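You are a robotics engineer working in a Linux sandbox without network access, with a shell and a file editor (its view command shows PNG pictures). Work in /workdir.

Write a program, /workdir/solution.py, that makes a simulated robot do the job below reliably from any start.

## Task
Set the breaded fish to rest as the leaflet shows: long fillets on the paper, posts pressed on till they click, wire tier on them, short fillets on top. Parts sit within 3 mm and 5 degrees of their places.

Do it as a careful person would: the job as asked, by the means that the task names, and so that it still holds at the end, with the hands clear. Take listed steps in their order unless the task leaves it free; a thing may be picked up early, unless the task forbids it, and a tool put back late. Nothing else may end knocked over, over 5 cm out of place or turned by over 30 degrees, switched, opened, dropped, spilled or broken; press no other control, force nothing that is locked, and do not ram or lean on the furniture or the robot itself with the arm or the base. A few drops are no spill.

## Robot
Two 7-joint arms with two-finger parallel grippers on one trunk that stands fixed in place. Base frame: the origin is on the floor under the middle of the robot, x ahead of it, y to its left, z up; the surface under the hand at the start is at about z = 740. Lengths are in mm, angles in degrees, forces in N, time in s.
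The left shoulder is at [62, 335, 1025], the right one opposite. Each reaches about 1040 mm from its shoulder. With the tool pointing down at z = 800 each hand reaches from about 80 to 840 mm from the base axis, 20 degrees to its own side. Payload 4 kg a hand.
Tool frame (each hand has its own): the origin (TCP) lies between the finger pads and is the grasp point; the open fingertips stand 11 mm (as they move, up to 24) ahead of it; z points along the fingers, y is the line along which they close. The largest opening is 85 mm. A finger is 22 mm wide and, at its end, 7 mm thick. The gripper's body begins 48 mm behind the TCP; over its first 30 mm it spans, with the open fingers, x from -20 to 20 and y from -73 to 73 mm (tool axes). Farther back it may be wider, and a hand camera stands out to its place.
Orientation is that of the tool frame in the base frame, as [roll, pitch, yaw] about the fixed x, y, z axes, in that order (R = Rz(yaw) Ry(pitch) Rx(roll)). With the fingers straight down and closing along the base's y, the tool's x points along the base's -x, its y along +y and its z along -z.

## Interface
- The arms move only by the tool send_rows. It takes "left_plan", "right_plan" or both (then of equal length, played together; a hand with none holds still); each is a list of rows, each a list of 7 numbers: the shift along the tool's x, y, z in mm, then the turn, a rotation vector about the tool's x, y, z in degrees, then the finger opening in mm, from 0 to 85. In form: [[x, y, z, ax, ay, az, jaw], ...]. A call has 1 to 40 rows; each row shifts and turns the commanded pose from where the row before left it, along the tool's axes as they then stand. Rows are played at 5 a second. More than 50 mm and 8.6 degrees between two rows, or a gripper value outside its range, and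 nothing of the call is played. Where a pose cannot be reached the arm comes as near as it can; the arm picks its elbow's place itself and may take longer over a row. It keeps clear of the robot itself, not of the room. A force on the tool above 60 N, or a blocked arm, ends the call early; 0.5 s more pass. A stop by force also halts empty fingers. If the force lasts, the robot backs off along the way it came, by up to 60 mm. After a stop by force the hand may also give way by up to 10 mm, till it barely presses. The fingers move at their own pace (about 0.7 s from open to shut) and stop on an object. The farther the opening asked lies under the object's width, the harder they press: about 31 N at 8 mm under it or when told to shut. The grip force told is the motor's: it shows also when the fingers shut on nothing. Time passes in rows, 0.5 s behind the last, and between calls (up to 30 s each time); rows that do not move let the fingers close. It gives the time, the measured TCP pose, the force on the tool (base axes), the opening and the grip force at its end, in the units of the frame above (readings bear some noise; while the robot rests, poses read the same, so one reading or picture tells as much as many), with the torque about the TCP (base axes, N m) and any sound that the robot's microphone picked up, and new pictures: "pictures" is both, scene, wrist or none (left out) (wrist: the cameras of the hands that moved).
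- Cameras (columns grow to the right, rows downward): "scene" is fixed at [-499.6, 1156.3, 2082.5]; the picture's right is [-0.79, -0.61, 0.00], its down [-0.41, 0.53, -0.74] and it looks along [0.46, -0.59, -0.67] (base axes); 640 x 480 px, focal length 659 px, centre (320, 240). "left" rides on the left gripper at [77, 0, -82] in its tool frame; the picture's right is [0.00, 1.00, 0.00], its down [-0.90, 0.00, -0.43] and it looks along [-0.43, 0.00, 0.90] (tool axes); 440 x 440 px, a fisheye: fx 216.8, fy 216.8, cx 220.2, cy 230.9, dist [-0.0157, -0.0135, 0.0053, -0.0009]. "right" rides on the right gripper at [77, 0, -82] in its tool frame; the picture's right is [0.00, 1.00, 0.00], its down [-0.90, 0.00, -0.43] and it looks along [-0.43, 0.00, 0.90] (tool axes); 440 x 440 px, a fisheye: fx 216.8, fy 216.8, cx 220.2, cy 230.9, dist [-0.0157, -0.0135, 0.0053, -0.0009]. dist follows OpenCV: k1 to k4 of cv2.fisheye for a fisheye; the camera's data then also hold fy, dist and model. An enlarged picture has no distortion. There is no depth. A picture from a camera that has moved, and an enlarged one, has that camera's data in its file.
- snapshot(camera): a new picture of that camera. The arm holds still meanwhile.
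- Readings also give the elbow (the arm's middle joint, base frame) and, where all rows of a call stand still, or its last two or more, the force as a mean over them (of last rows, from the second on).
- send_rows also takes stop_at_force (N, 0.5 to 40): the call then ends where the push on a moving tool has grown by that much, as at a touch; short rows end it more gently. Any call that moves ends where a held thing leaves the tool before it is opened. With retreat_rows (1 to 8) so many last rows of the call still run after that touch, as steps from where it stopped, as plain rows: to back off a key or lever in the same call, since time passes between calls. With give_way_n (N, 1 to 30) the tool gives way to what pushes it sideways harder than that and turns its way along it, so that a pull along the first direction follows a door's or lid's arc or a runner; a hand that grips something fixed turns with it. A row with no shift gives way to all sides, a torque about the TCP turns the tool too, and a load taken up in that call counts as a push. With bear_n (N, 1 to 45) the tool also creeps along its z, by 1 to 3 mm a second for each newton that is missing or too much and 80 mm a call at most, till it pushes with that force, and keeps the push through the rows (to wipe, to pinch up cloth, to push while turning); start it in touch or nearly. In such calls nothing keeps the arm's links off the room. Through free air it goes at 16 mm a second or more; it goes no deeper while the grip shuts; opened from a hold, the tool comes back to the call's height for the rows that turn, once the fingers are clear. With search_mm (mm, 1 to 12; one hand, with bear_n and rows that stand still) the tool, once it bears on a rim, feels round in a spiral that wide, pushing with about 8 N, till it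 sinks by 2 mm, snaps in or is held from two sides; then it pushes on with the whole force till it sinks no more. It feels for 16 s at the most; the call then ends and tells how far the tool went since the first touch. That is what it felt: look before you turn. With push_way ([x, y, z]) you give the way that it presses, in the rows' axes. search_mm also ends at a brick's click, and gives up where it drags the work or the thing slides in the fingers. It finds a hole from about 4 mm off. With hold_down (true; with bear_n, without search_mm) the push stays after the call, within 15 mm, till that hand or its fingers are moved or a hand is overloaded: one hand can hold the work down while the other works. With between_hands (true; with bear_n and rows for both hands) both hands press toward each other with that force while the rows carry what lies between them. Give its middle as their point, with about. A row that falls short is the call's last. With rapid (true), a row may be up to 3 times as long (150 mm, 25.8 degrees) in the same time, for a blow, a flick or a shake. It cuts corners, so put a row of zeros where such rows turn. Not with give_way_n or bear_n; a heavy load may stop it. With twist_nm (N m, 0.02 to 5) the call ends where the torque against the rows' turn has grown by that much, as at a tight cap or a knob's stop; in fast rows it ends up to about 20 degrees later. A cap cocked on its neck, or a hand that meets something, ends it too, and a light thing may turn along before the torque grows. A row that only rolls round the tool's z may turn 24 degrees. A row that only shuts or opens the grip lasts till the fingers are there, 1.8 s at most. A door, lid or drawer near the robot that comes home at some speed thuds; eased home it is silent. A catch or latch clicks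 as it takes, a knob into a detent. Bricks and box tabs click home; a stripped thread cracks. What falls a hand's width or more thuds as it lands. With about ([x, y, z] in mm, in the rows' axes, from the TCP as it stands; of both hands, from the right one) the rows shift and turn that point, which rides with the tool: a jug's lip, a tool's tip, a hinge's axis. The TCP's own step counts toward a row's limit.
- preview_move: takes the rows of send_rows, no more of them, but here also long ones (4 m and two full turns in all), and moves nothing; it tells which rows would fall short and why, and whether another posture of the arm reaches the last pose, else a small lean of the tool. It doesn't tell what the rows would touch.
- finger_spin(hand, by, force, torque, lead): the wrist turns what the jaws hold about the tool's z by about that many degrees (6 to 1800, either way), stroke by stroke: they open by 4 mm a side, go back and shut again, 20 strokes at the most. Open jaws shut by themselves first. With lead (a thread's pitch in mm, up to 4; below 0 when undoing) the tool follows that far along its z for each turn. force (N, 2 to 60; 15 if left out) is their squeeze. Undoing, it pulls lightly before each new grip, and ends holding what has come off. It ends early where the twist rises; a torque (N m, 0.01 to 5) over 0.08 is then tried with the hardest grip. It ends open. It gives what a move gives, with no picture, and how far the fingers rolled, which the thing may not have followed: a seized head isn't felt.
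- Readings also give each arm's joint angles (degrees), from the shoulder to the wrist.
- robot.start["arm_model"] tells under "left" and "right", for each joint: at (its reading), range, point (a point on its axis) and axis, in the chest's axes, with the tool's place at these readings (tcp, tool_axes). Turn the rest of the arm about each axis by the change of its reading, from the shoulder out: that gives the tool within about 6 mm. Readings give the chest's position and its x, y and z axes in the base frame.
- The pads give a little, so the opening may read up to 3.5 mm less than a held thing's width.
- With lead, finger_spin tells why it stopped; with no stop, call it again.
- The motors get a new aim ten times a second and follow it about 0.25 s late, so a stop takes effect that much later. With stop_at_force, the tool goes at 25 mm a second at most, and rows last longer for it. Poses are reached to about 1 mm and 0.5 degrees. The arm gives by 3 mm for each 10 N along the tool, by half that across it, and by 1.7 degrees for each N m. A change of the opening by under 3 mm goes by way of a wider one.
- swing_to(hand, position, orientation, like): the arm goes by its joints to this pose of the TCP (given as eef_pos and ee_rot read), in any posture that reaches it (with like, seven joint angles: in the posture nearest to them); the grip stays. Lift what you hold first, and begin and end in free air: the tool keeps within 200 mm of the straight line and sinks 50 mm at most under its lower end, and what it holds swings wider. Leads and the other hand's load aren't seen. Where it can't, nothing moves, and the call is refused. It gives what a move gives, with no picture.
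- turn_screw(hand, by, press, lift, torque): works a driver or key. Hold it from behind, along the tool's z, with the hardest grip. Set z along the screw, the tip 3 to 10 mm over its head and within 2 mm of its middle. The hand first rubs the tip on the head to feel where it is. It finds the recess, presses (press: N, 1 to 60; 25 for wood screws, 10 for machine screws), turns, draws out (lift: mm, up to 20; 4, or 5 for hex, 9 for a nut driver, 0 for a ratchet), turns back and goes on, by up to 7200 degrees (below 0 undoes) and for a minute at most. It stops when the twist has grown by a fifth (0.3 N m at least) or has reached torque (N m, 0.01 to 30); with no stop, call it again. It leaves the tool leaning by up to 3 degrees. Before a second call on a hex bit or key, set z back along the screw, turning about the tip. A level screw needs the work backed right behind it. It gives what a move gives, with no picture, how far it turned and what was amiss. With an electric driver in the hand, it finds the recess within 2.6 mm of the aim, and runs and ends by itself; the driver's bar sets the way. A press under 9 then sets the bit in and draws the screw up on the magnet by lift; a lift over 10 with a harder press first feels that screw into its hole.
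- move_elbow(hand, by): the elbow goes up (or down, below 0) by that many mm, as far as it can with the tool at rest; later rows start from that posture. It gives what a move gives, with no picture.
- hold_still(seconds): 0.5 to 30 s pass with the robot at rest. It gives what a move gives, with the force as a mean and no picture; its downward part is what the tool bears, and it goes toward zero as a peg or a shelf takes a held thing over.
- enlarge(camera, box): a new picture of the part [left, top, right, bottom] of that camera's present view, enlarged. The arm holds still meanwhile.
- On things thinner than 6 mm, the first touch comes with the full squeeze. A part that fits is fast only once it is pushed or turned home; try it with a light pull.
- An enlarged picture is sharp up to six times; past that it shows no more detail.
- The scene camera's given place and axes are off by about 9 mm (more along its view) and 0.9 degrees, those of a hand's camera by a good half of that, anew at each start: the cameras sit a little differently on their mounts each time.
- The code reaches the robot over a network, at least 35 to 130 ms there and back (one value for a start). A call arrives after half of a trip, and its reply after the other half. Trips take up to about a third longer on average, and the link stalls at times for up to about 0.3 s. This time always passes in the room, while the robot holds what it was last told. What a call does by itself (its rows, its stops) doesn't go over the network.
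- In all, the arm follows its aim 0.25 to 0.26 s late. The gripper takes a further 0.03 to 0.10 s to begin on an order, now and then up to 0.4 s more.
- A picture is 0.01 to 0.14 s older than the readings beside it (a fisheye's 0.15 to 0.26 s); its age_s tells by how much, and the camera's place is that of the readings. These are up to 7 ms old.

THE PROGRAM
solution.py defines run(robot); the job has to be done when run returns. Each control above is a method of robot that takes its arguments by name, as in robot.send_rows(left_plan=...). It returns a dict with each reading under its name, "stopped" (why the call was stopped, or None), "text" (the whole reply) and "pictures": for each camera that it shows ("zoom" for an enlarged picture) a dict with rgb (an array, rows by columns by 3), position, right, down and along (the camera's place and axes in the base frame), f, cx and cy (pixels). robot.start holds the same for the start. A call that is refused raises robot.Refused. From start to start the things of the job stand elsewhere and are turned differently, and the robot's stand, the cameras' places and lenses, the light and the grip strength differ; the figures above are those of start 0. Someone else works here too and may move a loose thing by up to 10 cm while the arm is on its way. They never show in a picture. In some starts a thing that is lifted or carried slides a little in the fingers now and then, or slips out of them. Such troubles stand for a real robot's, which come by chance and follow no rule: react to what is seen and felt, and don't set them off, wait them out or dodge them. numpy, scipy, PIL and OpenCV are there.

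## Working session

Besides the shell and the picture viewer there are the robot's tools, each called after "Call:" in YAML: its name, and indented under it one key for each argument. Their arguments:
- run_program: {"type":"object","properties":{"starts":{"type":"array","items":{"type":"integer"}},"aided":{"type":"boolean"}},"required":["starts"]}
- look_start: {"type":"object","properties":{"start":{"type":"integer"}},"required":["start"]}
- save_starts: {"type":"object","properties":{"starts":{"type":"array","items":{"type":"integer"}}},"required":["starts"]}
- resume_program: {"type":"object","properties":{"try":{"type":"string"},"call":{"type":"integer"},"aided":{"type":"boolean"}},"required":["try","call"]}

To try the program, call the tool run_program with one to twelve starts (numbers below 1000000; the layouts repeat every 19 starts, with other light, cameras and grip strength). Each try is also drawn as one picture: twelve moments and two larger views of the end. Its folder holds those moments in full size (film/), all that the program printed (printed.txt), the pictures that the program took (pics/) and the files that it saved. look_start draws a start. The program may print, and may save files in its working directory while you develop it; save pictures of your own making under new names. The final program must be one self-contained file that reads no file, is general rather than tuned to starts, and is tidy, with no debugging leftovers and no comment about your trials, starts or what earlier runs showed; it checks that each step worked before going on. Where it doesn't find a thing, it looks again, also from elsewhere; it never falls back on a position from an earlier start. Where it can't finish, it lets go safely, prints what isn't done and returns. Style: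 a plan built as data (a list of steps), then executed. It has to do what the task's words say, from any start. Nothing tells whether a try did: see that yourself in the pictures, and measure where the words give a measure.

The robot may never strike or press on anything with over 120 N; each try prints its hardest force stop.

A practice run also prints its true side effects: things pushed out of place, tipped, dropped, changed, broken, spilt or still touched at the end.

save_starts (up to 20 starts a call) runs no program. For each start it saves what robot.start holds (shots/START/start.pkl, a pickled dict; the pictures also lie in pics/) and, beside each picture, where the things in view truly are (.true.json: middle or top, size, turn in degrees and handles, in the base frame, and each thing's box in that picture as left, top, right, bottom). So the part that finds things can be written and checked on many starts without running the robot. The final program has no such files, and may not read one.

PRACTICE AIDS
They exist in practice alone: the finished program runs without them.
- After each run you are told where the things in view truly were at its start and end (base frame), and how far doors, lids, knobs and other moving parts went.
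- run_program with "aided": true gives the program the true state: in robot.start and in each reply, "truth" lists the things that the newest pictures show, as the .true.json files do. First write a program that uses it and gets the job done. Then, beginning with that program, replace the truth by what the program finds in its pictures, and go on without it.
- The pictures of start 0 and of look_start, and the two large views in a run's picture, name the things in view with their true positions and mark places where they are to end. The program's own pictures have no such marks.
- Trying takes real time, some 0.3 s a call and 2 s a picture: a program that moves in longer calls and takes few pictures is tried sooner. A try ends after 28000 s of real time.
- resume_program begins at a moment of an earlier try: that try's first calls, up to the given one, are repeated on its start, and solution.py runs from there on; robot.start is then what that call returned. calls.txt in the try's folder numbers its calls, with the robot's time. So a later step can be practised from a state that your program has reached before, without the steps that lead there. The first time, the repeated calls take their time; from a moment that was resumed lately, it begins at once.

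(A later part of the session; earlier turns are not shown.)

Call:
run_program:
  starts: [292,305,306,307,308,309,310,311,312,313,314,315]

```text
start 292: the program ran to its end; ended at 952 s after 535 calls; force stops 0; side effects: none; picture: runs/028_start292/film.png
truly, at the start (base frame, mm): lined resting pan middle [599.0, 59.0, 750.0], turned -86.0 degrees; upper wire tier middle [558.0, 489.0, 769.0], turned -104.0 degrees; long breaded fillet middle [655.0, -249.0, 762.0], turned 66.0 degrees; long breaded fillet middle [487.0, -295.0, 762.0], turned -129.0 degrees; long breaded fillet middle [641.0, -495.0, 750.0], turned 99.0 degrees; long breaded fillet middle [652.0, -390.0, 762.0], turned 121.0 degrees; short breaded fillet middle [479.0, -198.0, 762.0], turned -87.0 degrees; short breaded fillet middle [402.0, -64.0, 750.0], turned -10.0 degrees; short breaded fillet middle [420.0, -474.0, 750.0], turned -83.0 degrees; short breaded fillet middle [471.0, -402.0, 762.0], turned 93.0 degrees; rack post middle [405.0, 150.0, 776.0], turned 57.0 degrees; rack post middle [403.0, 334.0, 784.0], turned -83.0 degrees; rack post middle [748.0, 221.0, 776.0], turned 173.0 degrees; rack post middle [745.0, 284.0, 776.0], turned -74.0 degrees; black dredging tray middle [560.0, -300.0, 756.0], turned -90.0 degrees; white drying board middle [534.0, 405.0, 750.0], turned -93.0 degrees
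truly, at the end (base frame, mm): lined resting pan middle [599.0, 60.0, 750.0], turned -86.0 degrees; upper wire tier middle [599.0, 60.0, 824.0], turned -86.0 degrees; long breaded fillet middle [602.0, 29.0, 757.0], turned -86.0 degrees; long breaded fillet middle [598.0, 90.0, 757.0], turned -86.0 degrees; long breaded fillet middle [606.0, -30.0, 757.0], turned -86.0 degrees; long breaded fillet middle [594.0, 150.0, 757.0], turned -86.0 degrees; short breaded fillet middle [593.0, 149.0, 819.0], turned -86.0 degrees; short breaded fillet middle [601.0, 30.0, 819.0], turned -86.0 degrees; short breaded fillet middle [606.0, -30.0, 819.0], turned -86.0 degrees; short breaded fillet middle [597.0, 90.0, 819.0], turned -86.0 degrees; rack post middle [506.0, 193.0, 783.0], turned 49.0 degrees; rack post middle [526.0, -86.0, 783.0], turned -124.0 degrees; rack post middle [672.0, 205.0, 783.0], turned 172.0 degrees; rack post middle [692.0, -74.0, 783.0], turned -69.0 degrees; white drying board middle [534.0, 405.0, 750.0], turned -93.0 degrees; black dredging tray middle [560.0, -300.0, 756.0], turned -90.0 degrees
The fish is set to rest.

start 305: the program ran to its end; ended at 1464 s after 733 calls; force stops 0; side effects: none; picture: runs/028_start305/film.png
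truly, at the start (base frame, mm): lined resting pan middle [615.0, 155.0, 750.0], turned -90.0 degrees; upper wire tier middle [646.0, 574.0, 769.0], turned 15.0 degrees; long breaded fillet middle [690.0, -84.0, 762.0], turned 76.0 degrees; long breaded fillet middle [668.0, -166.0, 762.0], turned 88.0 degrees; long breaded fillet middle [676.0, -234.0, 762.0], turned -92.0 degrees; long breaded fillet middle [668.0, -302.0, 762.0], turned 93.0 degrees; short breaded fillet middle [451.0, 3.0, 750.0], turned 135.0 degrees; short breaded fillet middle [521.0, -166.0, 762.0], turned 88.0 degrees; short breaded fillet middle [529.0, -234.0, 762.0], turned -92.0 degrees; short breaded fillet middle [521.0, -302.0, 762.0], turned 93.0 degrees; rack post middle [440.0, 153.0, 776.0], turned 116.0 degrees; rack post middle [531.0, 390.0, 784.0], turned -17.0 degrees; rack post middle [454.0, 379.0, 784.0], turned -51.0 degrees; rack post middle [780.0, 215.0, 776.0], turned 157.0 degrees; black dredging tray middle [610.0, -200.0, 756.0], turned -90.0 degrees; white drying board middle [607.0, 483.0, 750.0], turned -89.0 degrees
truly, at the end (base frame, mm): lined resting pan middle [615.0, 155.0, 750.0], turned -90.0 degrees; upper wire tier middle [614.0, 155.0, 824.0], turned -90.0 degrees; long breaded fillet middle [616.0, 65.0, 757.0], turned -90.0 degrees; long breaded fillet middle [615.0, 246.0, 757.0], turned -90.0 degrees; long breaded fillet middle [616.0, 126.0, 757.0], turned -90.0 degrees; long breaded fillet middle [616.0, 186.0, 757.0], turned -90.0 degrees; short breaded fillet middle [615.0, 246.0, 819.0], turned -90.0 degrees; short breaded fillet middle [614.0, 186.0, 819.0], turned -90.0 degrees; short breaded fillet middle [615.0, 65.0, 819.0],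 turned -90.0 degrees; short breaded fillet middle [615.0, 125.0, 819.0], turned -91.0 degrees; rack post middle [532.0, 15.0, 783.0], turned 101.0 degrees; rack post middle [698.0, 295.0, 783.0], turned -32.0 degrees; rack post middle [532.0, 295.0, 783.0], turned -66.0 degrees; rack post middle [698.0, 15.0, 783.0], turned 142.0 degrees; white drying board middle [607.0, 483.0, 750.0], turned -89.0 degrees; black dredging tray middle [610.0, -200.0, 756.0], turned -90.0 degrees
lay long fillet 1 on the paper: the left arm was stopped: stopped in row 13 (left hand): the held thing left the tool; the commanded pose is now the measured one
lay long fillet 1 on the paper: the left arm was stopped: stopped in row 9 (left hand): the held thing left the tool; the commanded pose is now the measured one
lay short fillet 4 on the tier: the right arm was stopped: stopped in row 7 (right hand): the held thing left the tool; the commanded pose is now the measured one
The fish is set to rest.

start 306: the program ran to its end; ended at 2741 s after 1365 calls; force stops 0; side effects: none; picture: runs/028_start306/film.png
truly, at the start (base frame, mm): lined resting pan middle [515.0, 55.0, 750.0], turned -90.0 degrees; upper wire tier middle [486.0, 516.0, 769.0], turned 49.0 degrees; long breaded fillet middle [576.0, -198.0, 762.0], turned -87.0 degrees; long breaded fillet middle [568.0, -266.0, 762.0], turned 88.0 degrees; long breaded fillet middle [455.0, -487.0, 750.0], turned 75.0 degrees; long breaded fillet middle [642.0, -376.0, 762.0], turned 16.0 degrees; short breaded fillet middle [429.0, -198.0, 762.0], turned -87.0 degrees; short breaded fillet middle [656.0, -82.0, 750.0], turned -177.0 degrees; short breaded fillet middle [429.0, -334.0, 762.0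], turned -92.0 degrees; short breaded fillet middle [421.0, -402.0, 762.0], turned 93.0 degrees; rack post middle [695.0, 238.0, 776.0], turned -159.0 degrees; rack post middle [684.0, 121.0, 776.0], turned 80.0 degrees; rack post middle [384.0, 84.0, 776.0], turned -14.0 degrees; rack post middle [327.0, 214.0, 776.0], turned -168.0 degrees; black dredging tray middle [510.0, -300.0, 756.0], turned -90.0 degrees; resting stand leaflet middle [848.0, -14.0, 873.0], turned -100.0 degrees
truly, at the end (base frame, mm): lined resting pan middle [515.0, 55.0, 750.0], turned -90.0 degrees; upper wire tier middle [486.0, 516.0, 769.0], turned 49.0 degrees; long breaded fillet middle [514.0, 114.0, 757.0], turned -89.0 degrees; long breaded fillet middle [515.0, 174.0, 757.0], turned -90.0 degrees; long breaded fillet middle [514.0, -5.0, 757.0], turned -92.0 degrees; long breaded fillet middle [514.0, 55.0, 757.0], turned -90.0 degrees; short breaded fillet middle [429.0, -198.0, 762.0], turned -87.0 degrees; short breaded fillet middle [656.0, -82.0, 750.0], turned -177.0 degrees; short breaded fillet middle [429.0, -334.0, 762.0], turned -92.0 degrees; short breaded fillet middle [421.0, -402.0, 762.0], turned 93.0 degrees; rack post middle [598.0, 229.0, 776.0], turned -159.0 degrees; rack post middle [598.0, -85.0, 783.0], turned 65.0 degrees; rack post middle [432.0, -85.0, 783.0], turned -29.0 degrees; rack post middle [431.0, 228.0, 776.0], turned 176.0 degrees; black dredging tray middle [510.0, -300.0, 756.0], turned -90.0 degrees; white drying board middle [505.0, 390.0, 750.0], turned -90.0 degrees
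check the long fillets before they are covered: the hands cannot get at a long fillet
check the long fillets before they are covered: the hands cannot get at a long fillet
check the long fillets before they are covered: the hands cannot get at a long fillet
check the long fillets before they are covered: the hands cannot get at a long fillet
check the long fillets before they are covered: the hands cannot get at a long fillet
check the long fillets before they are covered: the hands cannot get at a long fillet
check the long fillets before they are covered: the hands cannot get at a long fillet
check the long fillets before they are covered: the hands cannot get at a long fillet
check the long fillets before they are covered: the hands cannot get at a long fillet
check the long fillets before they are covered: the hands cannot get at a long fillet
check the long fillets before they are covered: the hands cannot get at a long fillet
check the long fillets before they are covered: the hands cannot get at a long fillet
Not done: check the long fillets before they are covered, and the 7 steps after it.

start 307: the program ran to its end; ended at 954 s after 529 calls; force stops 0; side effects: none; picture: runs/028_start307/film.png
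truly, at the start (base frame, mm): lined resting pan middle [563.0, 61.0, 750.0], turned -92.0 degrees; upper wire tier middle [496.0, 446.0, 769.0], turned -10.0 degrees; long breaded fillet middle [576.0, -198.0, 762.0], turned -87.0 degrees; long breaded fillet middle [568.0, -266.0, 762.0], turned 88.0 degrees; long breaded fillet middle [576.0, -334.0, 762.0], turned -92.0 degrees; long breaded fillet middle [568.0, -402.0, 762.0], turned 93.0 degrees; short breaded fillet middle [334.0, -113.0, 750.0], turned -27.0 degrees; short breaded fillet middle [433.0, -176.0, 762.0], turned -63.0 degrees; short breaded fillet middle [397.0, -373.0, 762.0], turned 26.0 degrees; short breaded fillet middle [421.0, -498.0, 750.0], turned -60.0 degrees; rack post middle [388.0, 60.0, 776.0], turned -80.0 degrees; rack post middle [348.0, 286.0, 784.0], turned -142.0 degrees; rack post middle [451.0, 298.0, 784.0], turned 24.0 degrees; rack post middle [682.0, 301.0, 776.0], turned 155.0 degrees; black dredging tray middle [510.0, -300.0, 756.0], turned -90.0 degrees; white drying board middle [505.0, 390.0, 750.0], turned -90.0 degrees
truly, at the end (base frame, mm): lined resting pan middle [563.0, 61.0, 750.0], turned -92.0 degrees; upper wire tier middle [563.0, 61.0, 824.0], turned -93.0 degrees; long breaded fillet middle [566.0, 152.0, 757.0], turned -91.0 degrees; long breaded fillet middle [560.0, -30.0, 757.0], turned -93.0 degrees; long breaded fillet middle [562.0, 31.0, 757.0], turned -92.0 degrees; long breaded fillet middle [565.0, 92.0, 757.0], turned -93.0 degrees; short breaded fillet middle [564.0, 91.0, 819.0], turned -92.0 degrees; short breaded fillet middle [559.0, -28.0, 819.0], turned -91.0 degrees; short breaded fillet middle [565.0, 150.0, 819.0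], turned -92.0 degrees; short breaded fillet middle [562.0, 32.0, 819.0], turned -92.0 degrees; rack post middle [640.0, -82.0, 783.0], turned -113.0 degrees; rack post middle [474.0, -75.0, 783.0], turned -173.0 degrees; rack post middle [486.0, 205.0, 783.0], turned 6.0 degrees; rack post middle [651.0, 198.0, 783.0], turned 137.0 degrees; black dredging tray middle [510.0, -300.0, 756.0], turned -90.0 degrees; white drying board middle [505.0, 390.0, 750.0], turned -90.0 degrees
lay short fillet 3 on the tier: the right arm was stopped: stopped in row 1 (right hand): the held thing left the tool; the commanded pose is now the measured one
The fish is set to rest.

start 308: the program ran to its end; ended at 774 s after 429 calls; force stops 0; side effects: none; picture: runs/028_start308/film.png
truly, at the start (base frame, mm): lined resting pan middle [610.0, 115.0, 750.0], turned -89.0 degrees; upper wire tier middle [571.0, 537.0, 769.0], turned -81.0 degrees; long breaded fillet middle [635.0, -138.0, 762.0], turned -87.0 degrees; long breaded fillet middle [668.0, -216.0, 762.0], turned 88.0 degrees; long breaded fillet middle [676.0, -284.0, 762.0], turned -92.0 degrees; long breaded fillet middle [668.0, -352.0, 762.0], turned 93.0 degrees; short breaded fillet middle [422.0, 56.0, 750.0], turned -12.0 degrees; short breaded fillet middle [521.0, -216.0, 762.0], turned 88.0 degrees; short breaded fillet middle [529.0, -284.0, 762.0], turned -92.0 degrees; short breaded fillet middle [421.0, -70.0, 750.0], turned 5.0 degrees; rack post middle [735.0, 331.0, 784.0], turned -63.0 degrees; rack post middle [693.0, 318.0, 784.0], turned 169.0 degrees; rack post middle [748.0, 277.0, 776.0], turned 42.0 degrees; rack post middle [798.0, 330.0, 776.0], turned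 -68.0 degrees; black dredging tray middle [610.0, -250.0, 756.0], turned -90.0 degrees; white drying board middle [601.0, 457.0, 750.0], turned -91.0 degrees
truly, at the end (base frame, mm): lined resting pan middle [610.0, 115.0, 750.0], turned -89.0 degrees; upper wire tier middle [611.0, 115.0, 824.0], turned -89.0 degrees; long breaded fillet middle [609.0, 204.0, 757.0], turned -89.0 degrees; long breaded fillet middle [612.0, 26.0, 757.0], turned -89.0 degrees; long breaded fillet middle [611.0, 86.0, 757.0], turned -88.0 degrees; long breaded fillet middle [610.0, 146.0, 757.0], turned -89.0 degrees; short breaded fillet middle [611.0, 146.0, 819.0], turned -89.0 degrees; short breaded fillet middle [611.0, 85.0, 819.0], turned -89.0 degrees; short breaded fillet middle [613.0, 27.0, 819.0], turned -88.0 degrees; short breaded fillet middle [608.0, 205.0, 819.0], turned -89.0 degrees; rack post middle [696.0, -23.0, 783.0], turned -47.0 degrees; rack post middle [525.0, 254.0, 783.0], turned 156.0 degrees; rack post middle [691.0, 257.0, 783.0], turned 43.0 degrees; rack post middle [530.0, -26.0, 783.0], turned -97.0 degrees; white drying board middle [601.0, 457.0, 750.0], turned -91.0 degrees; black dredging tray middle [610.0, -250.0, 756.0], turned -90.0 degrees
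The fish is set to rest.

start 309: the program ran to its end; ended at 1202 s after 653 calls; force stops 0; side effects: none; picture: runs/028_start309/film.png
truly, at the start (base frame, mm): lined resting pan middle [428.0, 110.0, 750.0], turned -86.0 degrees; upper wire tier middle [444.0, 482.0, 769.0], turned -1.0 degrees; long breaded fillet middle [526.0, -148.0, 762.0], turned -87.0 degrees; long breaded fillet middle [518.0, -216.0, 762.0], turned 88.0 degrees; long breaded fillet middle [526.0, -284.0, 762.0], turned -92.0 degrees; long breaded fillet middle [518.0, -352.0, 762.0], turned 93.0 degrees; short breaded fillet middle [379.0, -148.0, 762.0], turned -87.0 degrees; short breaded fillet middle [356.0, -375.0, 762.0], turned -72.0 degrees; short breaded fillet middle [379.0, -284.0, 762.0], turned -92.0 degrees; short breaded fillet middle [508.0, -445.0, 750.0], turned -144.0 degrees; rack post middle [275.0, 103.0, 776.0], turned 50.0 degrees; rack post middle [655.0, 426.0, 776.0], turned -26.0 degrees; rack post middle [647.0, 358.0, 776.0], turned 93.0 degrees; rack post middle [502.0, 358.0, 784.0], turned -49.0 degrees; black dredging tray middle [460.0, -250.0, 756.0], turned -90.0 degrees; resting stand leaflet middle [806.0, -7.0, 873.0], turned -77.0 degrees
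truly, at the end (base frame, mm): lined resting pan middle [428.0, 110.0, 750.0], turned -86.0 degrees; upper wire tier middle [428.0, 110.0, 824.0], turned 94.0 degrees; long breaded fillet middle [426.0, 140.0, 757.0], turned -86.0 degrees; long breaded fillet middle [435.0, 20.0, 757.0], turned -86.0 degrees; long breaded fillet middle [430.0, 81.0, 757.0], turned -85.0 degrees; long breaded fillet middle [422.0, 200.0, 757.0], turned -86.0 degrees; short breaded fillet middle [422.0, 199.0, 819.0], turned -86.0 degrees; short breaded fillet middle [434.0, 20.0, 819.0], turned -86.0 degrees; short breaded fillet middle [430.0, 80.0, 819.0], turned -85.0 degrees; short breaded fillet middle [426.0, 139.0, 819.0], turned -86.0 degrees; rack post middle [335.0, 243.0, 783.0], turned 55.0 degrees; rack post middle [356.0, -36.0, 783.0], turned -82.0 degrees; rack post middle [522.0, -23.0, 783.0], turned 52.0 degrees; rack post middle [500.0, 256.0, 783.0], turned -59.0 degrees; white drying board middle [443.0, 447.0, 750.0], turned -91.0 degrees; black dredging tray middle [460.0, -250.0, 756.0], turned -90.0 degrees
set the wire tier on the posts: the left arm was stopped: stopped in row 2 (left hand): the held thing left the tool; the commanded pose is now the measured one
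set the wire tier on the posts: the tier swung down in the fingers
set the wire tier on the posts: the tier swung down in the fingers
The fish is set to rest.

start 310: the program ran to its end; ended at 1240 s after 634 calls; force stops 0; side effects: none; picture: runs/028_start310/film.png
truly, at the start (base frame, mm): lined resting pan middle [515.0, 155.0, 750.0], turned -90.0 degrees; upper wire tier middle [544.0, 595.0, 769.0], turned -110.0 degrees; long breaded fillet middle [626.0, -107.0, 762.0], turned -143.0 degrees; long breaded fillet middle [408.0, -379.0, 750.0], turned 83.0 degrees; long breaded fillet middle [576.0, -234.0, 762.0], turned -92.0 degrees; long breaded fillet middle [568.0, -302.0, 762.0], turned 93.0 degrees; short breaded fillet middle [429.0, -98.0, 762.0], turned -87.0 degrees; short breaded fillet middle [421.0, -166.0, 762.0], turned 88.0 degrees; short breaded fillet middle [429.0, -234.0, 762.0], turned -92.0 degrees; short breaded fillet middle [421.0, -302.0, 762.0], turned 93.0 degrees; rack post middle [689.0, 254.0, 776.0], turned 54.0 degrees; rack post middle [366.0, 205.0, 776.0], turned 46.0 degrees; rack post middle [702.0, 176.0, 776.0], turned 128.0 degrees; rack post middle [365.0, 388.0, 784.0], turned 97.0 degrees; black dredging tray middle [510.0, -200.0, 756.0], turned -90.0 degrees; resting stand leaflet middle [854.0, 146.0, 873.0], turned -83.0 degrees
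truly, at the end (base frame, mm): lined resting pan middle [515.0, 155.0, 750.0], turned -90.0 degrees; upper wire tier middle [514.0, 155.0, 824.0], turned -90.0 degrees; long breaded fillet middle [516.0, 185.0, 757.0], turned -90.0 degrees; long breaded fillet middle [516.0, 65.0, 757.0], turned -90.0 degrees; long breaded fillet middle [516.0, 245.0, 757.0], turned -90.0 degrees; long breaded fillet middle [516.0, 124.0, 757.0], turned -90.0 degrees; short breaded fillet middle [515.0, 246.0, 819.0], turned -90.0 degrees; short breaded fillet middle [515.0, 66.0, 819.0], turned -90.0 degrees; short breaded fillet middle [516.0, 125.0, 819.0], turned -89.0 degrees; short breaded fillet middle [514.0, 186.0, 819.0], turned -90.0 degrees; rack post middle [598.0, 295.0, 783.0], turned 55.0 degrees; rack post middle [432.0, 295.0, 783.0], turned 61.0 degrees; rack post middle [598.0, 15.0, 783.0], turned 113.0 degrees; rack post middle [432.0, 15.0, 783.0], turned 52.0 degrees; white drying board middle [517.0, 492.0, 750.0], turned -92.0 degrees; black dredging tray middle [510.0, -200.0, 756.0], turned -90.0 degrees
lay long fillet 1 on the paper: the right arm was stopped: stopped in row 7 (right hand): the held thing left the tool; the commanded pose is now the measured one
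lay long fillet 2 on the paper: the right arm was stopped: stopped in row 1 (right hand): the held thing left the tool; the commanded pose is now the measured one
lay short fillet 4 on the tier: the right arm was stopped: stopped in row 6 (right hand): the held thing left the tool; the commanded pose is now the measured one
The fish is set to rest.

start 311: the program ran to its end; ended at 989 s after 551 calls; force stops 0; side effects: none; picture: runs/028_start311/film.png
truly, at the start (base frame, mm): lined resting pan middle [599.0, 60.0, 750.0], turned -86.0 degrees; upper wire tier middle [557.0, 489.0, 769.0], turned -104.0 degrees; long breaded fillet middle [655.0, -249.0, 762.0], turned 66.0 degrees; long breaded fillet middle [487.0, -295.0, 762.0], turned -128.0 degrees; long breaded fillet middle [641.0, -495.0, 750.0], turned 99.0 degrees; long breaded fillet middle [652.0, -390.0, 762.0], turned 121.0 degrees; short breaded fillet middle [479.0, -198.0, 762.0], turned -87.0 degrees; short breaded fillet middle [402.0, -64.0, 750.0], turned -10.0 degrees; short breaded fillet middle [420.0, -474.0, 750.0], turned -83.0 degrees; short breaded fillet middle [471.0, -402.0, 762.0], turned 93.0 degrees; rack post middle [405.0, 150.0, 776.0], turned 57.0 degrees; rack post middle [403.0, 334.0, 784.0], turned -83.0 degrees; rack post middle [748.0, 221.0, 776.0], turned 173.0 degrees; rack post middle [745.0, 285.0, 776.0], turned -74.0 degrees; black dredging tray middle [560.0, -300.0, 756.0], turned -90.0 degrees
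truly, at the end (base frame, mm): lined resting pan middle [599.0, 60.0, 750.0], turned -86.0 degrees; upper wire tier middle [599.0, 59.0, 824.0], turned -86.0 degrees; long breaded fillet middle [596.0, 89.0, 757.0], turned -86.0 degrees; long breaded fillet middle [601.0, 29.0, 757.0], turned -86.0 degrees; long breaded fillet middle [606.0, -31.0, 757.0], turned -86.0 degrees; long breaded fillet middle [593.0, 150.0, 757.0], turned -86.0 degrees; short breaded fillet middle [601.0, 29.0, 819.0], turned -86.0 degrees; short breaded fillet middle [593.0, 148.0, 819.0], turned -87.0 degrees; short breaded fillet middle [606.0, -29.0, 819.0], turned -86.0 degrees; short breaded fillet middle [597.0, 89.0, 819.0], turned -86.0 degrees; rack post middle [506.0, 193.0, 783.0], turned 46.0 degrees; rack post middle [526.0, -86.0, 783.0], turned -124.0 degrees; rack post middle [672.0, 205.0, 783.0], turned 177.0 degrees; rack post middle [691.0, -74.0, 783.0], turned -69.0 degrees; white drying board middle [534.0, 405.0, 750.0], turned -93.0 degrees; black dredging tray middle [560.0, -300.0, 756.0], turned -90.0 degrees
The fish is set to rest.

start 312: the program ran to its end; ended at 856 s after 470 calls; force stops 0; side effects: none; picture: runs/028_start312/film.png
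truly, at the start (base frame, mm): lined resting pan middle [642.0, 151.0, 750.0], turned -88.0 degrees; upper wire tier middle [562.0, 615.0, 769.0], turned -178.0 degrees; long breaded fillet middle [676.0, -98.0, 762.0], turned -87.0 degrees; long breaded fillet middle [648.0, -175.0, 762.0], turned 87.0 degrees; long breaded fillet middle [641.0, -290.0, 762.0], turned -86.0 degrees; long breaded fillet middle [682.0, -396.0, 750.0], turned 116.0 degrees; short breaded fillet middle [419.0, -60.0, 750.0], turned 3.0 degrees; short breaded fillet middle [437.0, 127.0, 750.0], turned -171.0 degrees; short breaded fillet middle [512.0, -181.0, 762.0], turned -118.0 degrees; short breaded fillet middle [531.0, -396.0, 750.0], turned -145.0 degrees; rack post middle [426.0, 279.0, 776.0], turned 159.0 degrees; rack post middle [459.0, 217.0, 776.0], turned -101.0 degrees; rack post middle [725.0, 387.0, 784.0], turned -62.0 degrees; rack post middle [435.0, 322.0, 776.0], turned -170.0 degrees; black dredging tray middle [610.0, -200.0, 756.0], turned -90.0 degrees; white drying board middle [605.0, 490.0, 750.0], turned -90.0 degrees
truly, at the end (base frame, mm): lined resting pan middle [642.0, 151.0, 750.0], turned -88.0 degrees; upper wire tier middle [643.0, 151.0, 824.0], turned 92.0 degrees; long breaded fillet middle [639.0, 241.0, 757.0], turned -88.0 degrees; long breaded fillet middle [644.0, 121.0, 757.0], turned -88.0 degrees; long breaded fillet middle [642.0, 180.0, 757.0], turned -88.0 degrees; long breaded fillet middle [646.0, 61.0, 757.0], turned -88.0 degrees; short breaded fillet middle [647.0, 60.0, 819.0], turned -88.0 degrees; short breaded fillet middle [639.0, 241.0, 819.0], turned -88.0 degrees; short breaded fillet middle [642.0, 181.0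, 819.0], turned -88.0 degrees; short breaded fillet middle [643.0, 121.0, 819.0], turned -88.0 degrees; rack post middle [730.0, 14.0, 783.0], turned 116.0 degrees; rack post middle [555.0, 288.0, 783.0], turned -84.0 degrees; rack post middle [721.0, 294.0, 783.0], turned -75.0 degrees; rack post middle [564.0, 8.0, 783.0], turned 162.0 degrees; white drying board middle [605.0, 490.0, 750.0], turned -90.0 degrees; black dredging tray middle [610.0, -200.0, 756.0], turned -90.0 degrees
The fish is set to rest.

start 313: the program ran to its end; ended at 803 s after 451 calls; force stops 0; side effects: none; picture: runs/028_start313/film.png
truly, at the start (base frame, mm): lined resting pan middle [591.0, 115.0, 750.0], turned -89.0 degrees; upper wire tier middle [513.0, 558.0, 769.0], turned -177.0 degrees; long breaded fillet middle [626.0, -148.0, 762.0], turned -87.0 degrees; long breaded fillet middle [618.0, -216.0, 762.0], turned 88.0 degrees; long breaded fillet middle [489.0, -449.0, 750.0], turned 86.0 degrees; long breaded fillet middle [618.0, -318.0, 762.0], turned -109.0 degrees; short breaded fillet middle [410.0, -45.0, 750.0], turned -159.0 degrees; short breaded fillet middle [433.0, -171.0, 762.0], turned -137.0 degrees; short breaded fillet middle [479.0, -284.0, 762.0], turned -92.0 degrees; short breaded fillet middle [471.0, -352.0, 762.0], turned 93.0 degrees; rack post middle [360.0, 303.0, 776.0], turned 154.0 degrees; rack post middle [742.0, 355.0, 776.0], turned -171.0 degrees; rack post middle [424.0, 159.0, 776.0], turned 110.0 degrees; rack post middle [482.0, 316.0, 784.0], turned 145.0 degrees; black dredging tray middle [560.0, -250.0, 756.0], turned -90.0 degrees; white drying board middle [555.0, 440.0, 750.0], turned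 -90.0 degrees
truly, at the end (base frame, mm): lined resting pan middle [591.0, 115.0, 750.0], turned -89.0 degrees; upper wire tier middle [591.0, 116.0, 824.0], turned -89.0 degrees; long breaded fillet middle [592.0, 85.0, 757.0], turned -88.0 degrees; long breaded fillet middle [591.0, 145.0, 757.0], turned -89.0 degrees; long breaded fillet middle [594.0, 25.0, 757.0], turned -89.0 degrees; long breaded fillet middle [590.0, 206.0, 757.0], turned -89.0 degrees; short breaded fillet middle [590.0, 206.0, 819.0], turned -88.0 degrees; short breaded fillet middle [591.0, 146.0, 819.0], turned -89.0 degrees; short breaded fillet middle [593.0, 25.0, 819.0], turned -88.0 degrees; short breaded fillet middle [593.0, 86.0, 819.0], turned -89.0 degrees; rack post middle [511.0, -27.0, 783.0], turned 125.0 degrees; rack post middle [671.0, 257.0, 783.0], turned 175.0 degrees; rack post middle [677.0, -23.0, 783.0], turned 82.0 degrees; rack post middle [505.0, 253.0, 783.0], turned 131.0 degrees; white drying board middle [555.0, 440.0, 750.0], turned -90.0 degrees; black dredging tray middle [560.0, -250.0, 756.0], turned -90.0 degrees
The fish is set to rest.

start 314: the program ran to its end; ended at 878 s after 482 calls; force stops 0; side effects: none; picture: runs/028_start314/film.png
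truly, at the start (base frame, mm): lined resting pan middle [635.0, 0.0, 750.0], turned -93.0 degrees; upper wire tier middle [759.0, 379.0, 769.0], turned 172.0 degrees; long breaded fillet middle [676.0, -248.0, 762.0], turned -87.0 degrees; long breaded fillet middle [668.0, -316.0, 762.0], turned 88.0 degrees; long breaded fillet middle [676.0, -384.0, 762.0], turned -92.0 degrees; long breaded fillet middle [668.0, -452.0, 762.0], turned 93.0 degrees; short breaded fillet middle [462.0, -149.0, 750.0], turned 172.0 degrees; short breaded fillet middle [495.0, -301.0, 762.0], turned -50.0 degrees; short breaded fillet middle [529.0, -384.0, 762.0], turned -92.0 degrees; short breaded fillet middle [565.0, -548.0, 750.0], turned -79.0 degrees; rack post middle [545.0, 313.0, 784.0], turned -142.0 degrees; rack post middle [446.0, 142.0, 776.0], turned 9.0 degrees; rack post middle [809.0, 9.0, 776.0], turned 45.0 degrees; rack post middle [662.0, 214.0, 784.0], turned 161.0 degrees; black dredging tray middle [610.0, -350.0, 756.0], turned -90.0 degrees; white drying board middle [630.0, 343.0, 750.0], turned -88.0 degrees
truly, at the end (base frame, mm): lined resting pan middle [635.0, -1.0, 750.0], turned -94.0 degrees; upper wire tier middle [635.0, -2.0, 824.0], turned 86.0 degrees; long breaded fillet middle [641.0, 89.0, 757.0], turned -94.0 degrees; long breaded fillet middle [630.0, -91.0, 757.0], turned -93.0 degrees; long breaded fillet middle [634.0, -31.0, 757.0], turned -93.0 degrees; long breaded fillet middle [638.0, 30.0, 757.0], turned -94.0 degrees; short breaded fillet middle [631.0, -91.0, 819.0], turned -94.0 degrees; short breaded fillet middle [637.0, 29.0, 819.0], turned -94.0 degrees; short breaded fillet middle [633.0, -30.0, 819.0], turned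 -93.0 degrees; short breaded fillet middle [641.0, 88.0, 819.0], turned -94.0 degrees; rack post middle [544.0, -135.0, 783.0], turned 170.0 degrees; rack post middle [561.0, 144.0, 783.0], turned 5.0 degrees; rack post middle [710.0, -145.0, 783.0], turned 42.0 degrees; rack post middle [727.0, 134.0, 783.0], turned 157.0 degrees; black dredging tray middle [610.0, -350.0, 756.0], turned -90.0 degrees
The fish is set to rest.

start 315: the program ran to its end; ended at 1092 s after 567 calls; force stops 0; side effects: none; picture: runs/028_start315/film.png
truly, at the start (base frame, mm): lined resting pan middle [565.0, 5.0, 750.0], turned -90.0 degrees; upper wire tier middle [538.0, 418.0, 769.0], turned -177.0 degrees; long breaded fillet middle [626.0, -248.0, 762.0], turned -87.0 degrees; long breaded fillet middle [618.0, -316.0, 762.0], turned 88.0 degrees; long breaded fillet middle [626.0, -384.0, 762.0], turned -92.0 degrees; long breaded fillet middle [625.0, -467.0, 762.0], turned 92.0 degrees; short breaded fillet middle [452.0, -258.0, 762.0], turned 67.0 degrees; short breaded fillet middle [394.0, -128.0, 750.0], turned 36.0 degrees; short breaded fillet middle [443.0, -547.0, 750.0], turned 127.0 degrees; short breaded fillet middle [471.0, -452.0, 762.0], turned 93.0 degrees; rack post middle [401.0, 153.0, 776.0], turned 15.0 degrees; rack post middle [427.0, -22.0, 776.0], turned 79.0 degrees; rack post middle [741.0, 173.0, 776.0], turned 168.0 degrees; rack post middle [476.0, 292.0, 784.0], turned -152.0 degrees; black dredging tray middle [560.0, -350.0, 756.0], turned -90.0 degrees; white drying board middle [586.0, 353.0, 750.0], turned -88.0 degrees
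truly, at the end (base frame, mm): lined resting pan middle [565.0, 5.0, 750.0], turned -90.0 degrees; upper wire tier middle [567.0, 6.0, 824.0], turned -90.0 degrees; long breaded fillet middle [564.0, -24.0, 757.0], turned -89.0 degrees; long breaded fillet middle [565.0, 95.0, 757.0], turned -90.0 degrees; long breaded fillet middle [565.0, 35.0, 757.0], turned -89.0 degrees; long breaded fillet middle [566.0, -85.0, 757.0], turned -90.0 degrees; short breaded fillet middle [566.0, 35.0, 819.0], turned -90.0 degrees; short breaded fillet middle [565.0, -85.0, 819.0], turned -90.0 degrees; short breaded fillet middle [566.0, -24.0, 819.0], turned -90.0 degrees; short breaded fillet middle [565.0, 95.0, 819.0], turned -89.0 degrees; rack post middle [482.0, 145.0, 783.0], turned 11.0 degrees; rack post middle [648.0, -135.0, 783.0], turned 65.0 degrees; rack post middle [648.0, 145.0, 783.0], turned 167.0 degrees; rack post middle [482.0, -135.0, 783.0], turned 163.0 degrees; black dredging tray middle [560.0, -350.0, 756.0], turned -90.0 degrees; white drying board middle [586.0, 353.0, 750.0], turned -88.0 degrees
lay long fillet 1 on the paper: the fingers did not close on a long fillet
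lay short fillet 3 on the tier: the right arm was stopped: stopped in row 1 (right hand): the held thing left the tool; the commanded pose is now the measured one
The fish is set to rest.
```

View /workdir/runs/028_start306/film.png

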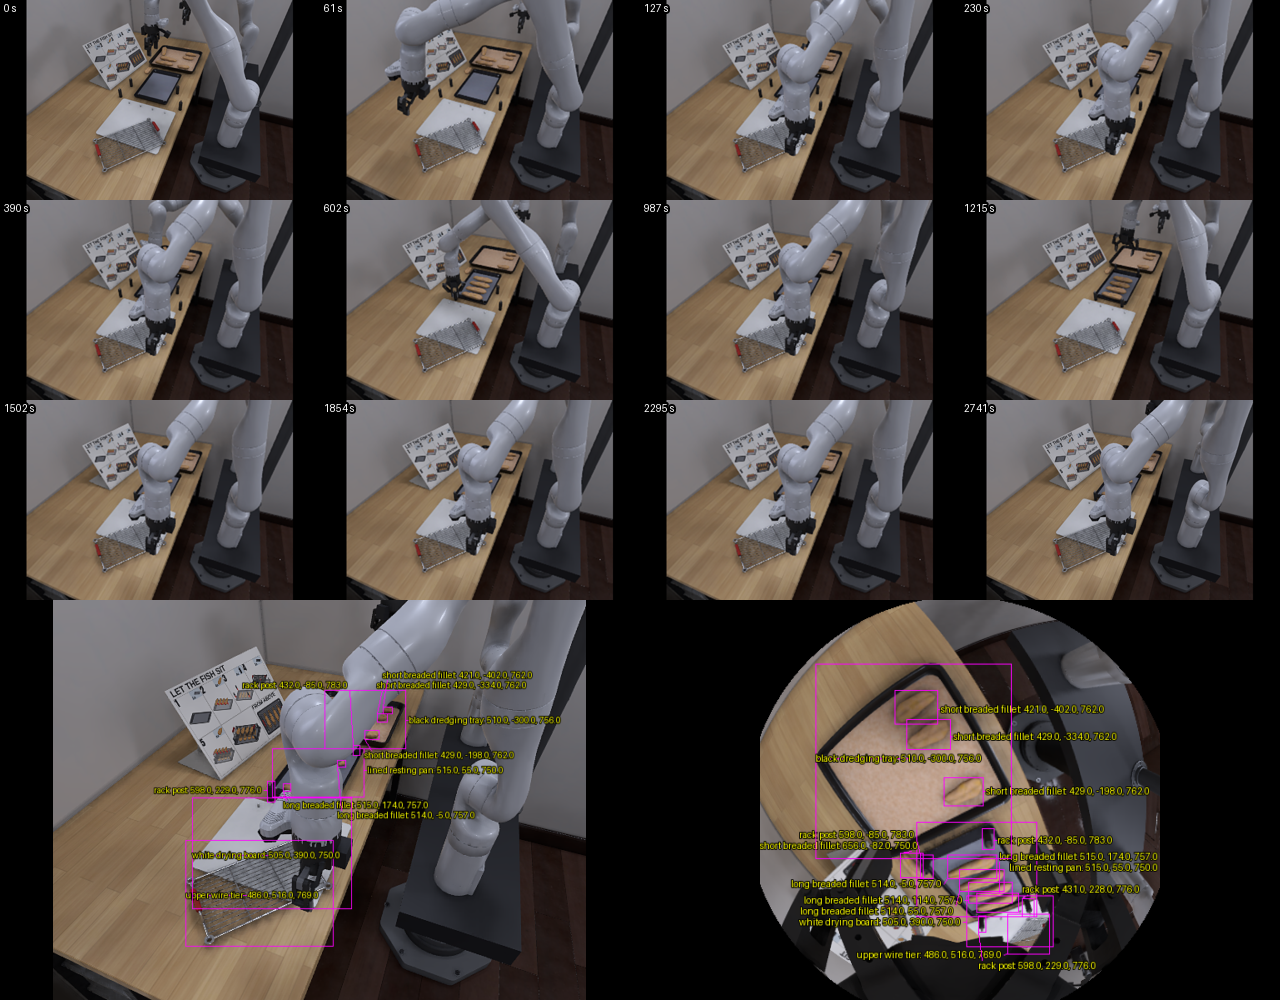

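```bash
cd /workdir; cp solution.py dev/solution_028.py; rm -rf /tmp/dev_bak_028; mkdir /tmp/dev_bak_028; cp dev/[a-h]_*.py /tmp/dev_bak_028/; head -c 1500 runs/028_start306/calls.txt; ls runs/028_start306/pics | head -100 | tr '\n' ' '; cat dev/b_arm.py
```

```text
1 1.1 s move_elbow
2 7.5 s send_rows
3 8.7 s move_elbow
4 14.9 s send_rows
5 20.8 s send_rows
6 20.8 s snapshot
7 27.9 s send_rows
8 27.9 s snapshot
9 30.5 s send_rows
10 30.5 s snapshot
11 37.6 s send_rows
12 37.6 s snapshot
13 43.4 s send_rows
14 46.6 s send_rows
15 48.0 s move_elbow
16 49.7 s send_rows
17 51.2 s move_elbow
18 53.7 s send_rows
19 53.8 s snapshot
20 61.2 s send_rows
21 61.3 s snapshot
22 63.9 s send_rows
23 63.9 s snapshot
24 66.5 s send_rows
25 66.5 s snapshot
26 70.0 s send_rows
27 71.2 s move_elbow
28 73.2 s send_rows
29 74.4 s move_elbow
30 76.3 s send_rows
31 77.5 s move_elbow
32 79.5 s send_rows
33 79.6 s snapshot
34 82.3 s send_rows
35 82.4 s snapshot
36 94.8 s send_rows
37 99.7 s send_rows
38 99.7 s snapshot
39 104.3 s send_rows
40 104.3 s snapshot
41 108.9 s send_rows
42 109.0 s snapshot
43 112.6 s send_rows
44 112.6 s snapshot
45 117.2 s send_rows
46 117.3 s snapshot
47 119.6 s send_rows
48 120.7 s move_elbow
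49 121.8 s send_rows
50 123.0 s move_elbow
51 124.1 s send_rows
52 125.2 s move_elbow
53 127.2 s send_rows
54 128.5 s move_elbow
55 129.6 s send_rows
56 129.7 s snapshot
57 136.7 s send_rows
58 136.7 s snapshot
59 140.3 s send_rows
60 140.4 s snapshot
61 148.6 s send_rows
62 149.5 s move_elbow
63 154.7 s send_rows
64 154.8 s snapshot
65 158.3 s send_rows
66 158.4 s snapshot
67 163.0 s send_rows
68 164.2 s move_elbow
69 165.7 s send_rows
70 165.8 s snapshot
71 171.4 s send_rows
72 171.4 s snapshot
73 174.2 s send_rows
74 175.4 s move_elbow
75 1000_left.json 000_left.png 000_right.json 000_right.png 000_scene.json 000_scene.png 009_right.json 009_right.png 012_right.json 012_right.png 014_right.json 014_right.png 017_right.json 017_right.png 026_left.json 026_left.png 029_left.json 029_left.png 031_left.json 031_left.png 034_left.json 034_left.png 044_left.json 044_left.png 046_left.json 046_left.png 050_right.json 050_right.png 053_right.json 053_right.png 055_right.json 055_right.png 058_right.json 058_right.png 060_right.json 060_right.png 072_right.json 072_right.png 075_right.json 075_right.png 077_right.json 077_right.png 082_left.json 082_left.png 085_left.json 085_left.png 089_left.json 089_left.png 092_left.json 092_left.png 096_left.json 096_left.png 099_left.json 099_left.png 1001_right.json 1001_right.png 1008_left.json 1008_left.png 1010_left.json 1010_left.png 1012_left.json 1012_left.png 1014_left.json 1014_left.png 1022_left.json 1022_left.png 1024_left.json 1024_left.png 1027_right.json 1027_right.png 1029_right.json 1029_right.png 1031_right.json 1031_right.png 1034_right.json 1034_right.png 1036_right.json 1036_right.png 1038_right.json 1038_right.png 1040_right.json 1040_right.png 1042_right.json 1042_right.png 1044_right.json 1044_right.png 1046_right.json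 1046_right.png 1048_right.json 1048_right.png 1050_right.json 1050_right.png 1053_left.json 1053_left.png 1055_left.json 1055_left.png 1057_left.json 1057_left.png 1059_left.json 1059_left.png # ---------------------------------------------------------------- the arms

OPEN = 85.0
PARKS = {"left": (310.0, 590.0, 940.0), "right": (385.0, -470.0, 940.0)}  # clear of the pan, the upper arm not upright


class Arm:
    """One arm with its hand and camera."""

    def __init__(self, robot, side, readings):
        self.robot, self.side, self.readings = robot, side, readings
        self.outward = 1.0 if side == "left" else -1.0
        self.park = shift(*PARKS[side]) @ pointing(180.0)
        self.aim = self.pose
        self.jaw = min(self.width, OPEN)
        model = robot.start["arm_model"][side]
        joints = np.array(model["point"]) @ readings["chest axes"] + readings["chest position"]
        self.chain = list(zip(joints, np.array(model["axis"]) @ readings["chest axes"], model["at"]))
        self.shoulder = joints[1]
        self.upper = np.linalg.norm(joints[3] - joints[1])
        self.fore = np.linalg.norm(joints[5] - joints[3])
        self.hand = np.linalg.norm(np.subtract(model["tcp"], model["point"][5]))
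        self.roll_sign = np.sign(np.dot(model["axis"][6], self.pose[:3, 2]))
        hinge = np.array(model["axis"][5]) * np.sign(model["at"][5])
        self.roll_zero = model["at"][6] - self._roll(hinge, self.pose)
        picture = robot.start["pictures"][side]
        axes = np.stack([picture["right"], picture["down"], picture["along"]], 1)
        camera = shift(*picture["position"]) @ turn(*Rotation.from_matrix(axes).as_rotvec(degrees=True))
        self.eye = inverse(self.pose) @ camera  # the camera's pose in the tool frame

    @property
    def pose(self):
        pose = shift(*self.readings[self.side + "_eef_pos"])
        angles = self.readings[self.side + "_ee_rot"]
        pose[:3, :3] = Rotation.from_euler("xyz", angles, degrees=True).as_matrix()
        return pose

    @property
    def width(self):
        return float(self.readings[self.side + "_grip_width"])

    @property
    def weight(self):
        return -self.readings[self.side + "_ft_force"][2]

    @property
    def torque(self):
        return np.hypot(*self.readings[self.side + "_wrist_torque"][:2])

    @property
    def joints(self):
        return self.readings[self.side + "_joint angles"]

    @property
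    def flipped(self):
        """Whether the wrist is bent the other way than planned."""
        return self.joints[5] < 0.0

    def _roll(self, hinge, pose):
        return self.roll_sign * np.degrees(np.arctan2(hinge @ pose[:3, 0], hinge @ pose[:3, 1]))

    def links(self, pose):
        """With the elbow up: where the shoulder, the elbow, the wrist and the TCP are."""
        wrist = pose[:3, 3] - self.hand * pose[:3, 2]
        ahead, length = unit(wrist - self.shoulder), np.linalg.norm(wrist - self.shoulder)
        cos = np.clip((self.upper ** 2 + length ** 2 - self.fore ** 2) / (2 * self.upper * length), -1, 1)
        elbow = self.shoulder + self.upper * (ahead * cos + unit(UP - ahead * ahead[2]) * np.sqrt(1 - cos ** 2))
        return np.array([self.shoulder, elbow, wrist, pose[:3, 3]])

    def swings(self, poses):
        """How far the elbow will be from its upper place before each row, as the joints move no more than they must."""
        angles, swings = np.array(self.joints), []
        for last, pose in zip([self.aim] + poses, poses):
            frame, points, axes = np.eye(4), [], []
            for (point, axis, zero), angle in zip(self.chain, angles):
                points.append(apply(frame, point))
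                axes.append(frame[:3, :3] @ axis)
                frame = frame @ shift(*point) @ turn(*((angle - zero) * axis)) @ shift(*-point)
            rates = np.hstack([np.radians(np.cross(axes, last[:3, 3] - points)), axes])
            angles += np.append((pose - last)[:3, 3], rotvec(pose @ inverse(last))) @ np.linalg.pinv(rates, 1e-3)
            swings.append(np.linalg.norm(points[3] - self.links(last)[1]))
        return np.array(swings)

    def gap(self, pose, other, other_pose):
        """How near the middle lines of the two arms come."""
        lines = [np.linspace(links[:-1], links[1:], 8).reshape(-1, 3)
                 for links in (self.links(pose), other.links(other_pose))]
        return np.linalg.norm(lines[0][:, None] - lines[1], axis=2).min()

    def posture(self, pose):
        """With the elbow up: the room left in the joints (0 at the edge of use), and joint 7."""
        shoulder, elbow, wrist, _ = self.links(pose)
        span, forearm = wrist - shoulder, unit(wrist - elbow)
        length, across = np.linalg.norm(span), unit(np.cross(UP, span))
        hinge = unit(np.cross(forearm, pose[:3, 2]))
        bend = np.degrees(np.arccos(np.clip(forearm @ pose[:3, 2], -1, 1)))
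        roll = wrap(self.roll_zero + self._roll(hinge, pose))
        room = min((self.upper + self.fore - 14 - length) / 2, (length - 265) / 2,
                   (np.hypot(*span[:2]) - 150) / 2, 112 - bend, bend - 20,
                   60 * (hinge @ across + 0.3), 162 - abs(roll))
        return room, roll

    def room(self, *poses):
        return min(self.posture(pose)[0] for pose in poses)

    def sweep(self, start, goal, roll):
        """The turn about the vertical from start, with joint 7 at roll, that keeps joint 7 in range."""
        short = wrap(yaw_of(goal) - yaw_of(start))
        by_joint = -self.roll_sign * (self.posture(goal)[1] - roll)
        return short + 360.0 * round((by_joint - short) / 360.0)

    @staticmethod
    def between(start, goal, sweep, share, load=None):
        """A pose on the way. A load (its pose in the tool frame) goes straight and keeps its tilt."""
        if load is None:
            ends = [rotvec(p @ inverse(pointing(yaw_of(p)))) for p in (start, goal)]
            pose = turn(*(ends[0] + share * (ends[1] - ends[0]))) @ pointing(yaw_of(start) + share * sweep)
            point = np.zeros(3)
        else:
            rest = rotvec(inverse(start) @ turn(z=-sweep) @ goal)
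            pose = turn(z=share * sweep) @ start @ turn(*(share * rest))
            point = load[:3, 3]
        pose[:3, 3] = (1 - share) * apply(start, point) + share * apply(goal, point) - pose[:3, :3] @ point
        return pose

    def way(self, start, goal, load):
        """Poses along the way from start to goal, to check it by."""
        sweep = self.sweep(start, goal, self.posture(start)[1])
        count = 3 + int(max(abs(sweep) / 15.0, apart(start, goal) / 40.0))
        return [self.between(start, goal, sweep, share, load) for share in np.linspace(0, 1, count)]

    def leg(self, start, goal, sweep, pace, load=None):
        """The poses of the rows from start to goal, easing in and out."""
        reach = 0.0 if load is None else np.linalg.norm(load[:2, 3]) * np.radians(abs(sweep))
        angle = abs(sweep) + np.linalg.norm(rotvec(inverse(start) @ turn(z=-sweep) @ goal))
        lean = np.degrees(np.arccos(np.clip(-min(start[2, 2], goal[2, 2], key=abs), -1, 1)))
        need = max((mismatch(start, goal)[0] + reach) / pace, angle * (1 + lean / 90) / min(7.5, pace / 4))
        count = int(np.ceil(need)) + (2 if need > 1 else 0) or 1
        steps = np.minimum(np.minimum(np.arange(1, count + 1), np.arange(count, 0, -1)), 2)
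        return [self.between(start, goal, sweep, s, load) for s in np.cumsum(steps) / steps.sum()]

    def call(self, control, **arguments):
        reply = getattr(self.robot, control)(**arguments)
        self.readings.update({key: value for key, value in reply.items() if key != "pictures"})
        return reply

    def play(self, poses, **options):
        """Send the poses as rows. Returns the last reply."""
        for first in range(0, len(poses), 40):
            rows = []
            for pose in poses[first:first + 40]:
                step = inverse(self.aim) @ pose
                rows.append([*map(float, step[:3, 3]), *map(float, rotvec(step)), float(self.jaw)])
                self.aim = pose
            reply = self.call("send_rows", **{self.side + "_plan": rows}, **options)
            if reply["stopped"] or "bear_n" in options:
                self.aim = self.pose
                break
        return reply

    def glide(self, poses, mind=None):
        """Play the poses, pausing to raise the elbow wherever it begins to swing wide.

        With something to mind, go warily, a short stretch at a time, and call it after each.
        """
        length, options = (2, {"stop_at_force": 6.0}) if mind else (len(poses), {})
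        while poses:
            swings = self.swings(poses)
            count = int(np.argmax(swings > max(70.0, swings[0] + 15.0))) or len(poses)
            for first in range(0, count, length):
                reason = self.play(poses[first:min(first + length, count)], **options)["stopped"]
                if mind:
                    mind()
                if reason:
                    raise Trouble(f"the {self.side} arm was stopped: {reason}")
            poses = poses[count:]
            if poses:
                self.call("move_elbow", hand=self.side, by=300.0)

    def move(self, *goals, pace=45.0, load=None, mind=None):
        """Go through free air by way of these poses and come to rest."""
        poses, start, roll = [], self.aim, self.posture(self.aim)[1]
        roll += 360.0 * np.trunc((self.joints[6] - roll) / 270.0)
        for goal in goals:
            poses += self.leg(start, goal, self.sweep(start, goal, roll), pace, load)
            start, roll = goal, self.posture(goal)[1]
        for _ in range(3):
            self.glide(poses + [start] * 2, mind)
            distance, angle = mismatch(self.pose, start)
            if distance < 4.0 and angle < 2.0:
                self.aim = towards(self.aim, self.aim, self.pose, 0.5)
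                return
            self.aim = self.pose
            poses = self.leg(self.aim, start, wrap(yaw_of(start) - yaw_of(self.aim)), 20.0, load)
        raise Trouble(f"the {self.side} arm fell short of its goal")

    def straighten(self):
        """In free air, bring the elbow up, and the shoulder and the wrist to the middle of their ranges."""
        pose = self.pose
        if abs(self.joints[2]) > 30.0:
            self.call("move_elbow", hand=self.side, by=300.0)
        if abs(self.joints[2]) > 60.0 or self.flipped:
            _, elbow, wrist, _ = self.links(pose) - self.shoulder
            like = [-np.degrees(np.arctan2(wrist[1], wrist[0])), np.degrees(np.arccos(unit(elbow)[2])), 0.0,
                    self.joints[3], 0.0, 70.0, self.posture(pose)[1]]
            with suppress(self.robot.Refused):
                self.call("swing_to", hand=self.side, like=[float(angle) for angle in like],
                          position=self.readings[self.side + "_eef_pos"],
                          orientation=self.readings[self.side + "_ee_rot"])
        if mismatch(self.pose, pose)[0] > 0.0:
            self.aim = self.pose

    def ease(self, goal, heights):
        """Come down through heights over a pose, each time taking out the error that the arm rests with."""
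        for height in heights:
            step = towards(self.aim, self.pose, goal, 0.5)
            step[:3, 3] = self.aim[:3, 3] + (raised(goal, height) - self.pose)[:3, 3] * [0.65, 0.65, 1.0]
            count = int(mismatch(self.aim, step)[0] / 8.0) + 1
            poses = [towards(self.aim, self.aim, step, (i + 1) / count) for i in range(count)]
            if self.play(poses + [step] * 2)["stopped"]:
                raise Trouble(f"the {self.side} hand was stopped on its way down")

    def lower(self, depth, force):
        """Go slowly straight down, or up where the depth is negative, till the push has grown by the force."""
        count = int(abs(depth) / 4.0) + 1
        return self.play([raised(self.aim, -depth * (i + 1) / count) for i in range(count)], stop_at_force=force)

    def bear(self, force, shifts, **options):
        """Press straight down while the tool goes through these shifts."""
        down = [float(v) for v in -self.aim[2, :3]]
        poses = [shift(*step) @ self.aim for step in shifts]
        return self.play(poses, bear_n=force, push_way=down, **options)

    def grip(self, jaw):
        self.jaw = float(np.clip(jaw, 0.0, OPEN))
        self.play([self.aim])

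    def snapshot(self):
        return View(self.call("snapshot", camera=self.side)["pictures"][self.side], self)

    def looking(self, point, yaw, lean, distance):
        """The pose at which the camera looks straight at a point; yaw counts from the shoulder's bearing."""
        pose = pointing(np.degrees(np.arctan2(*(point - self.shoulder)[1::-1])) + yaw, lean)
        camera = pose @ self.eye
        return shift(*(point - distance * camera[:3, 2] - camera[:3, 3])) @ pose
```

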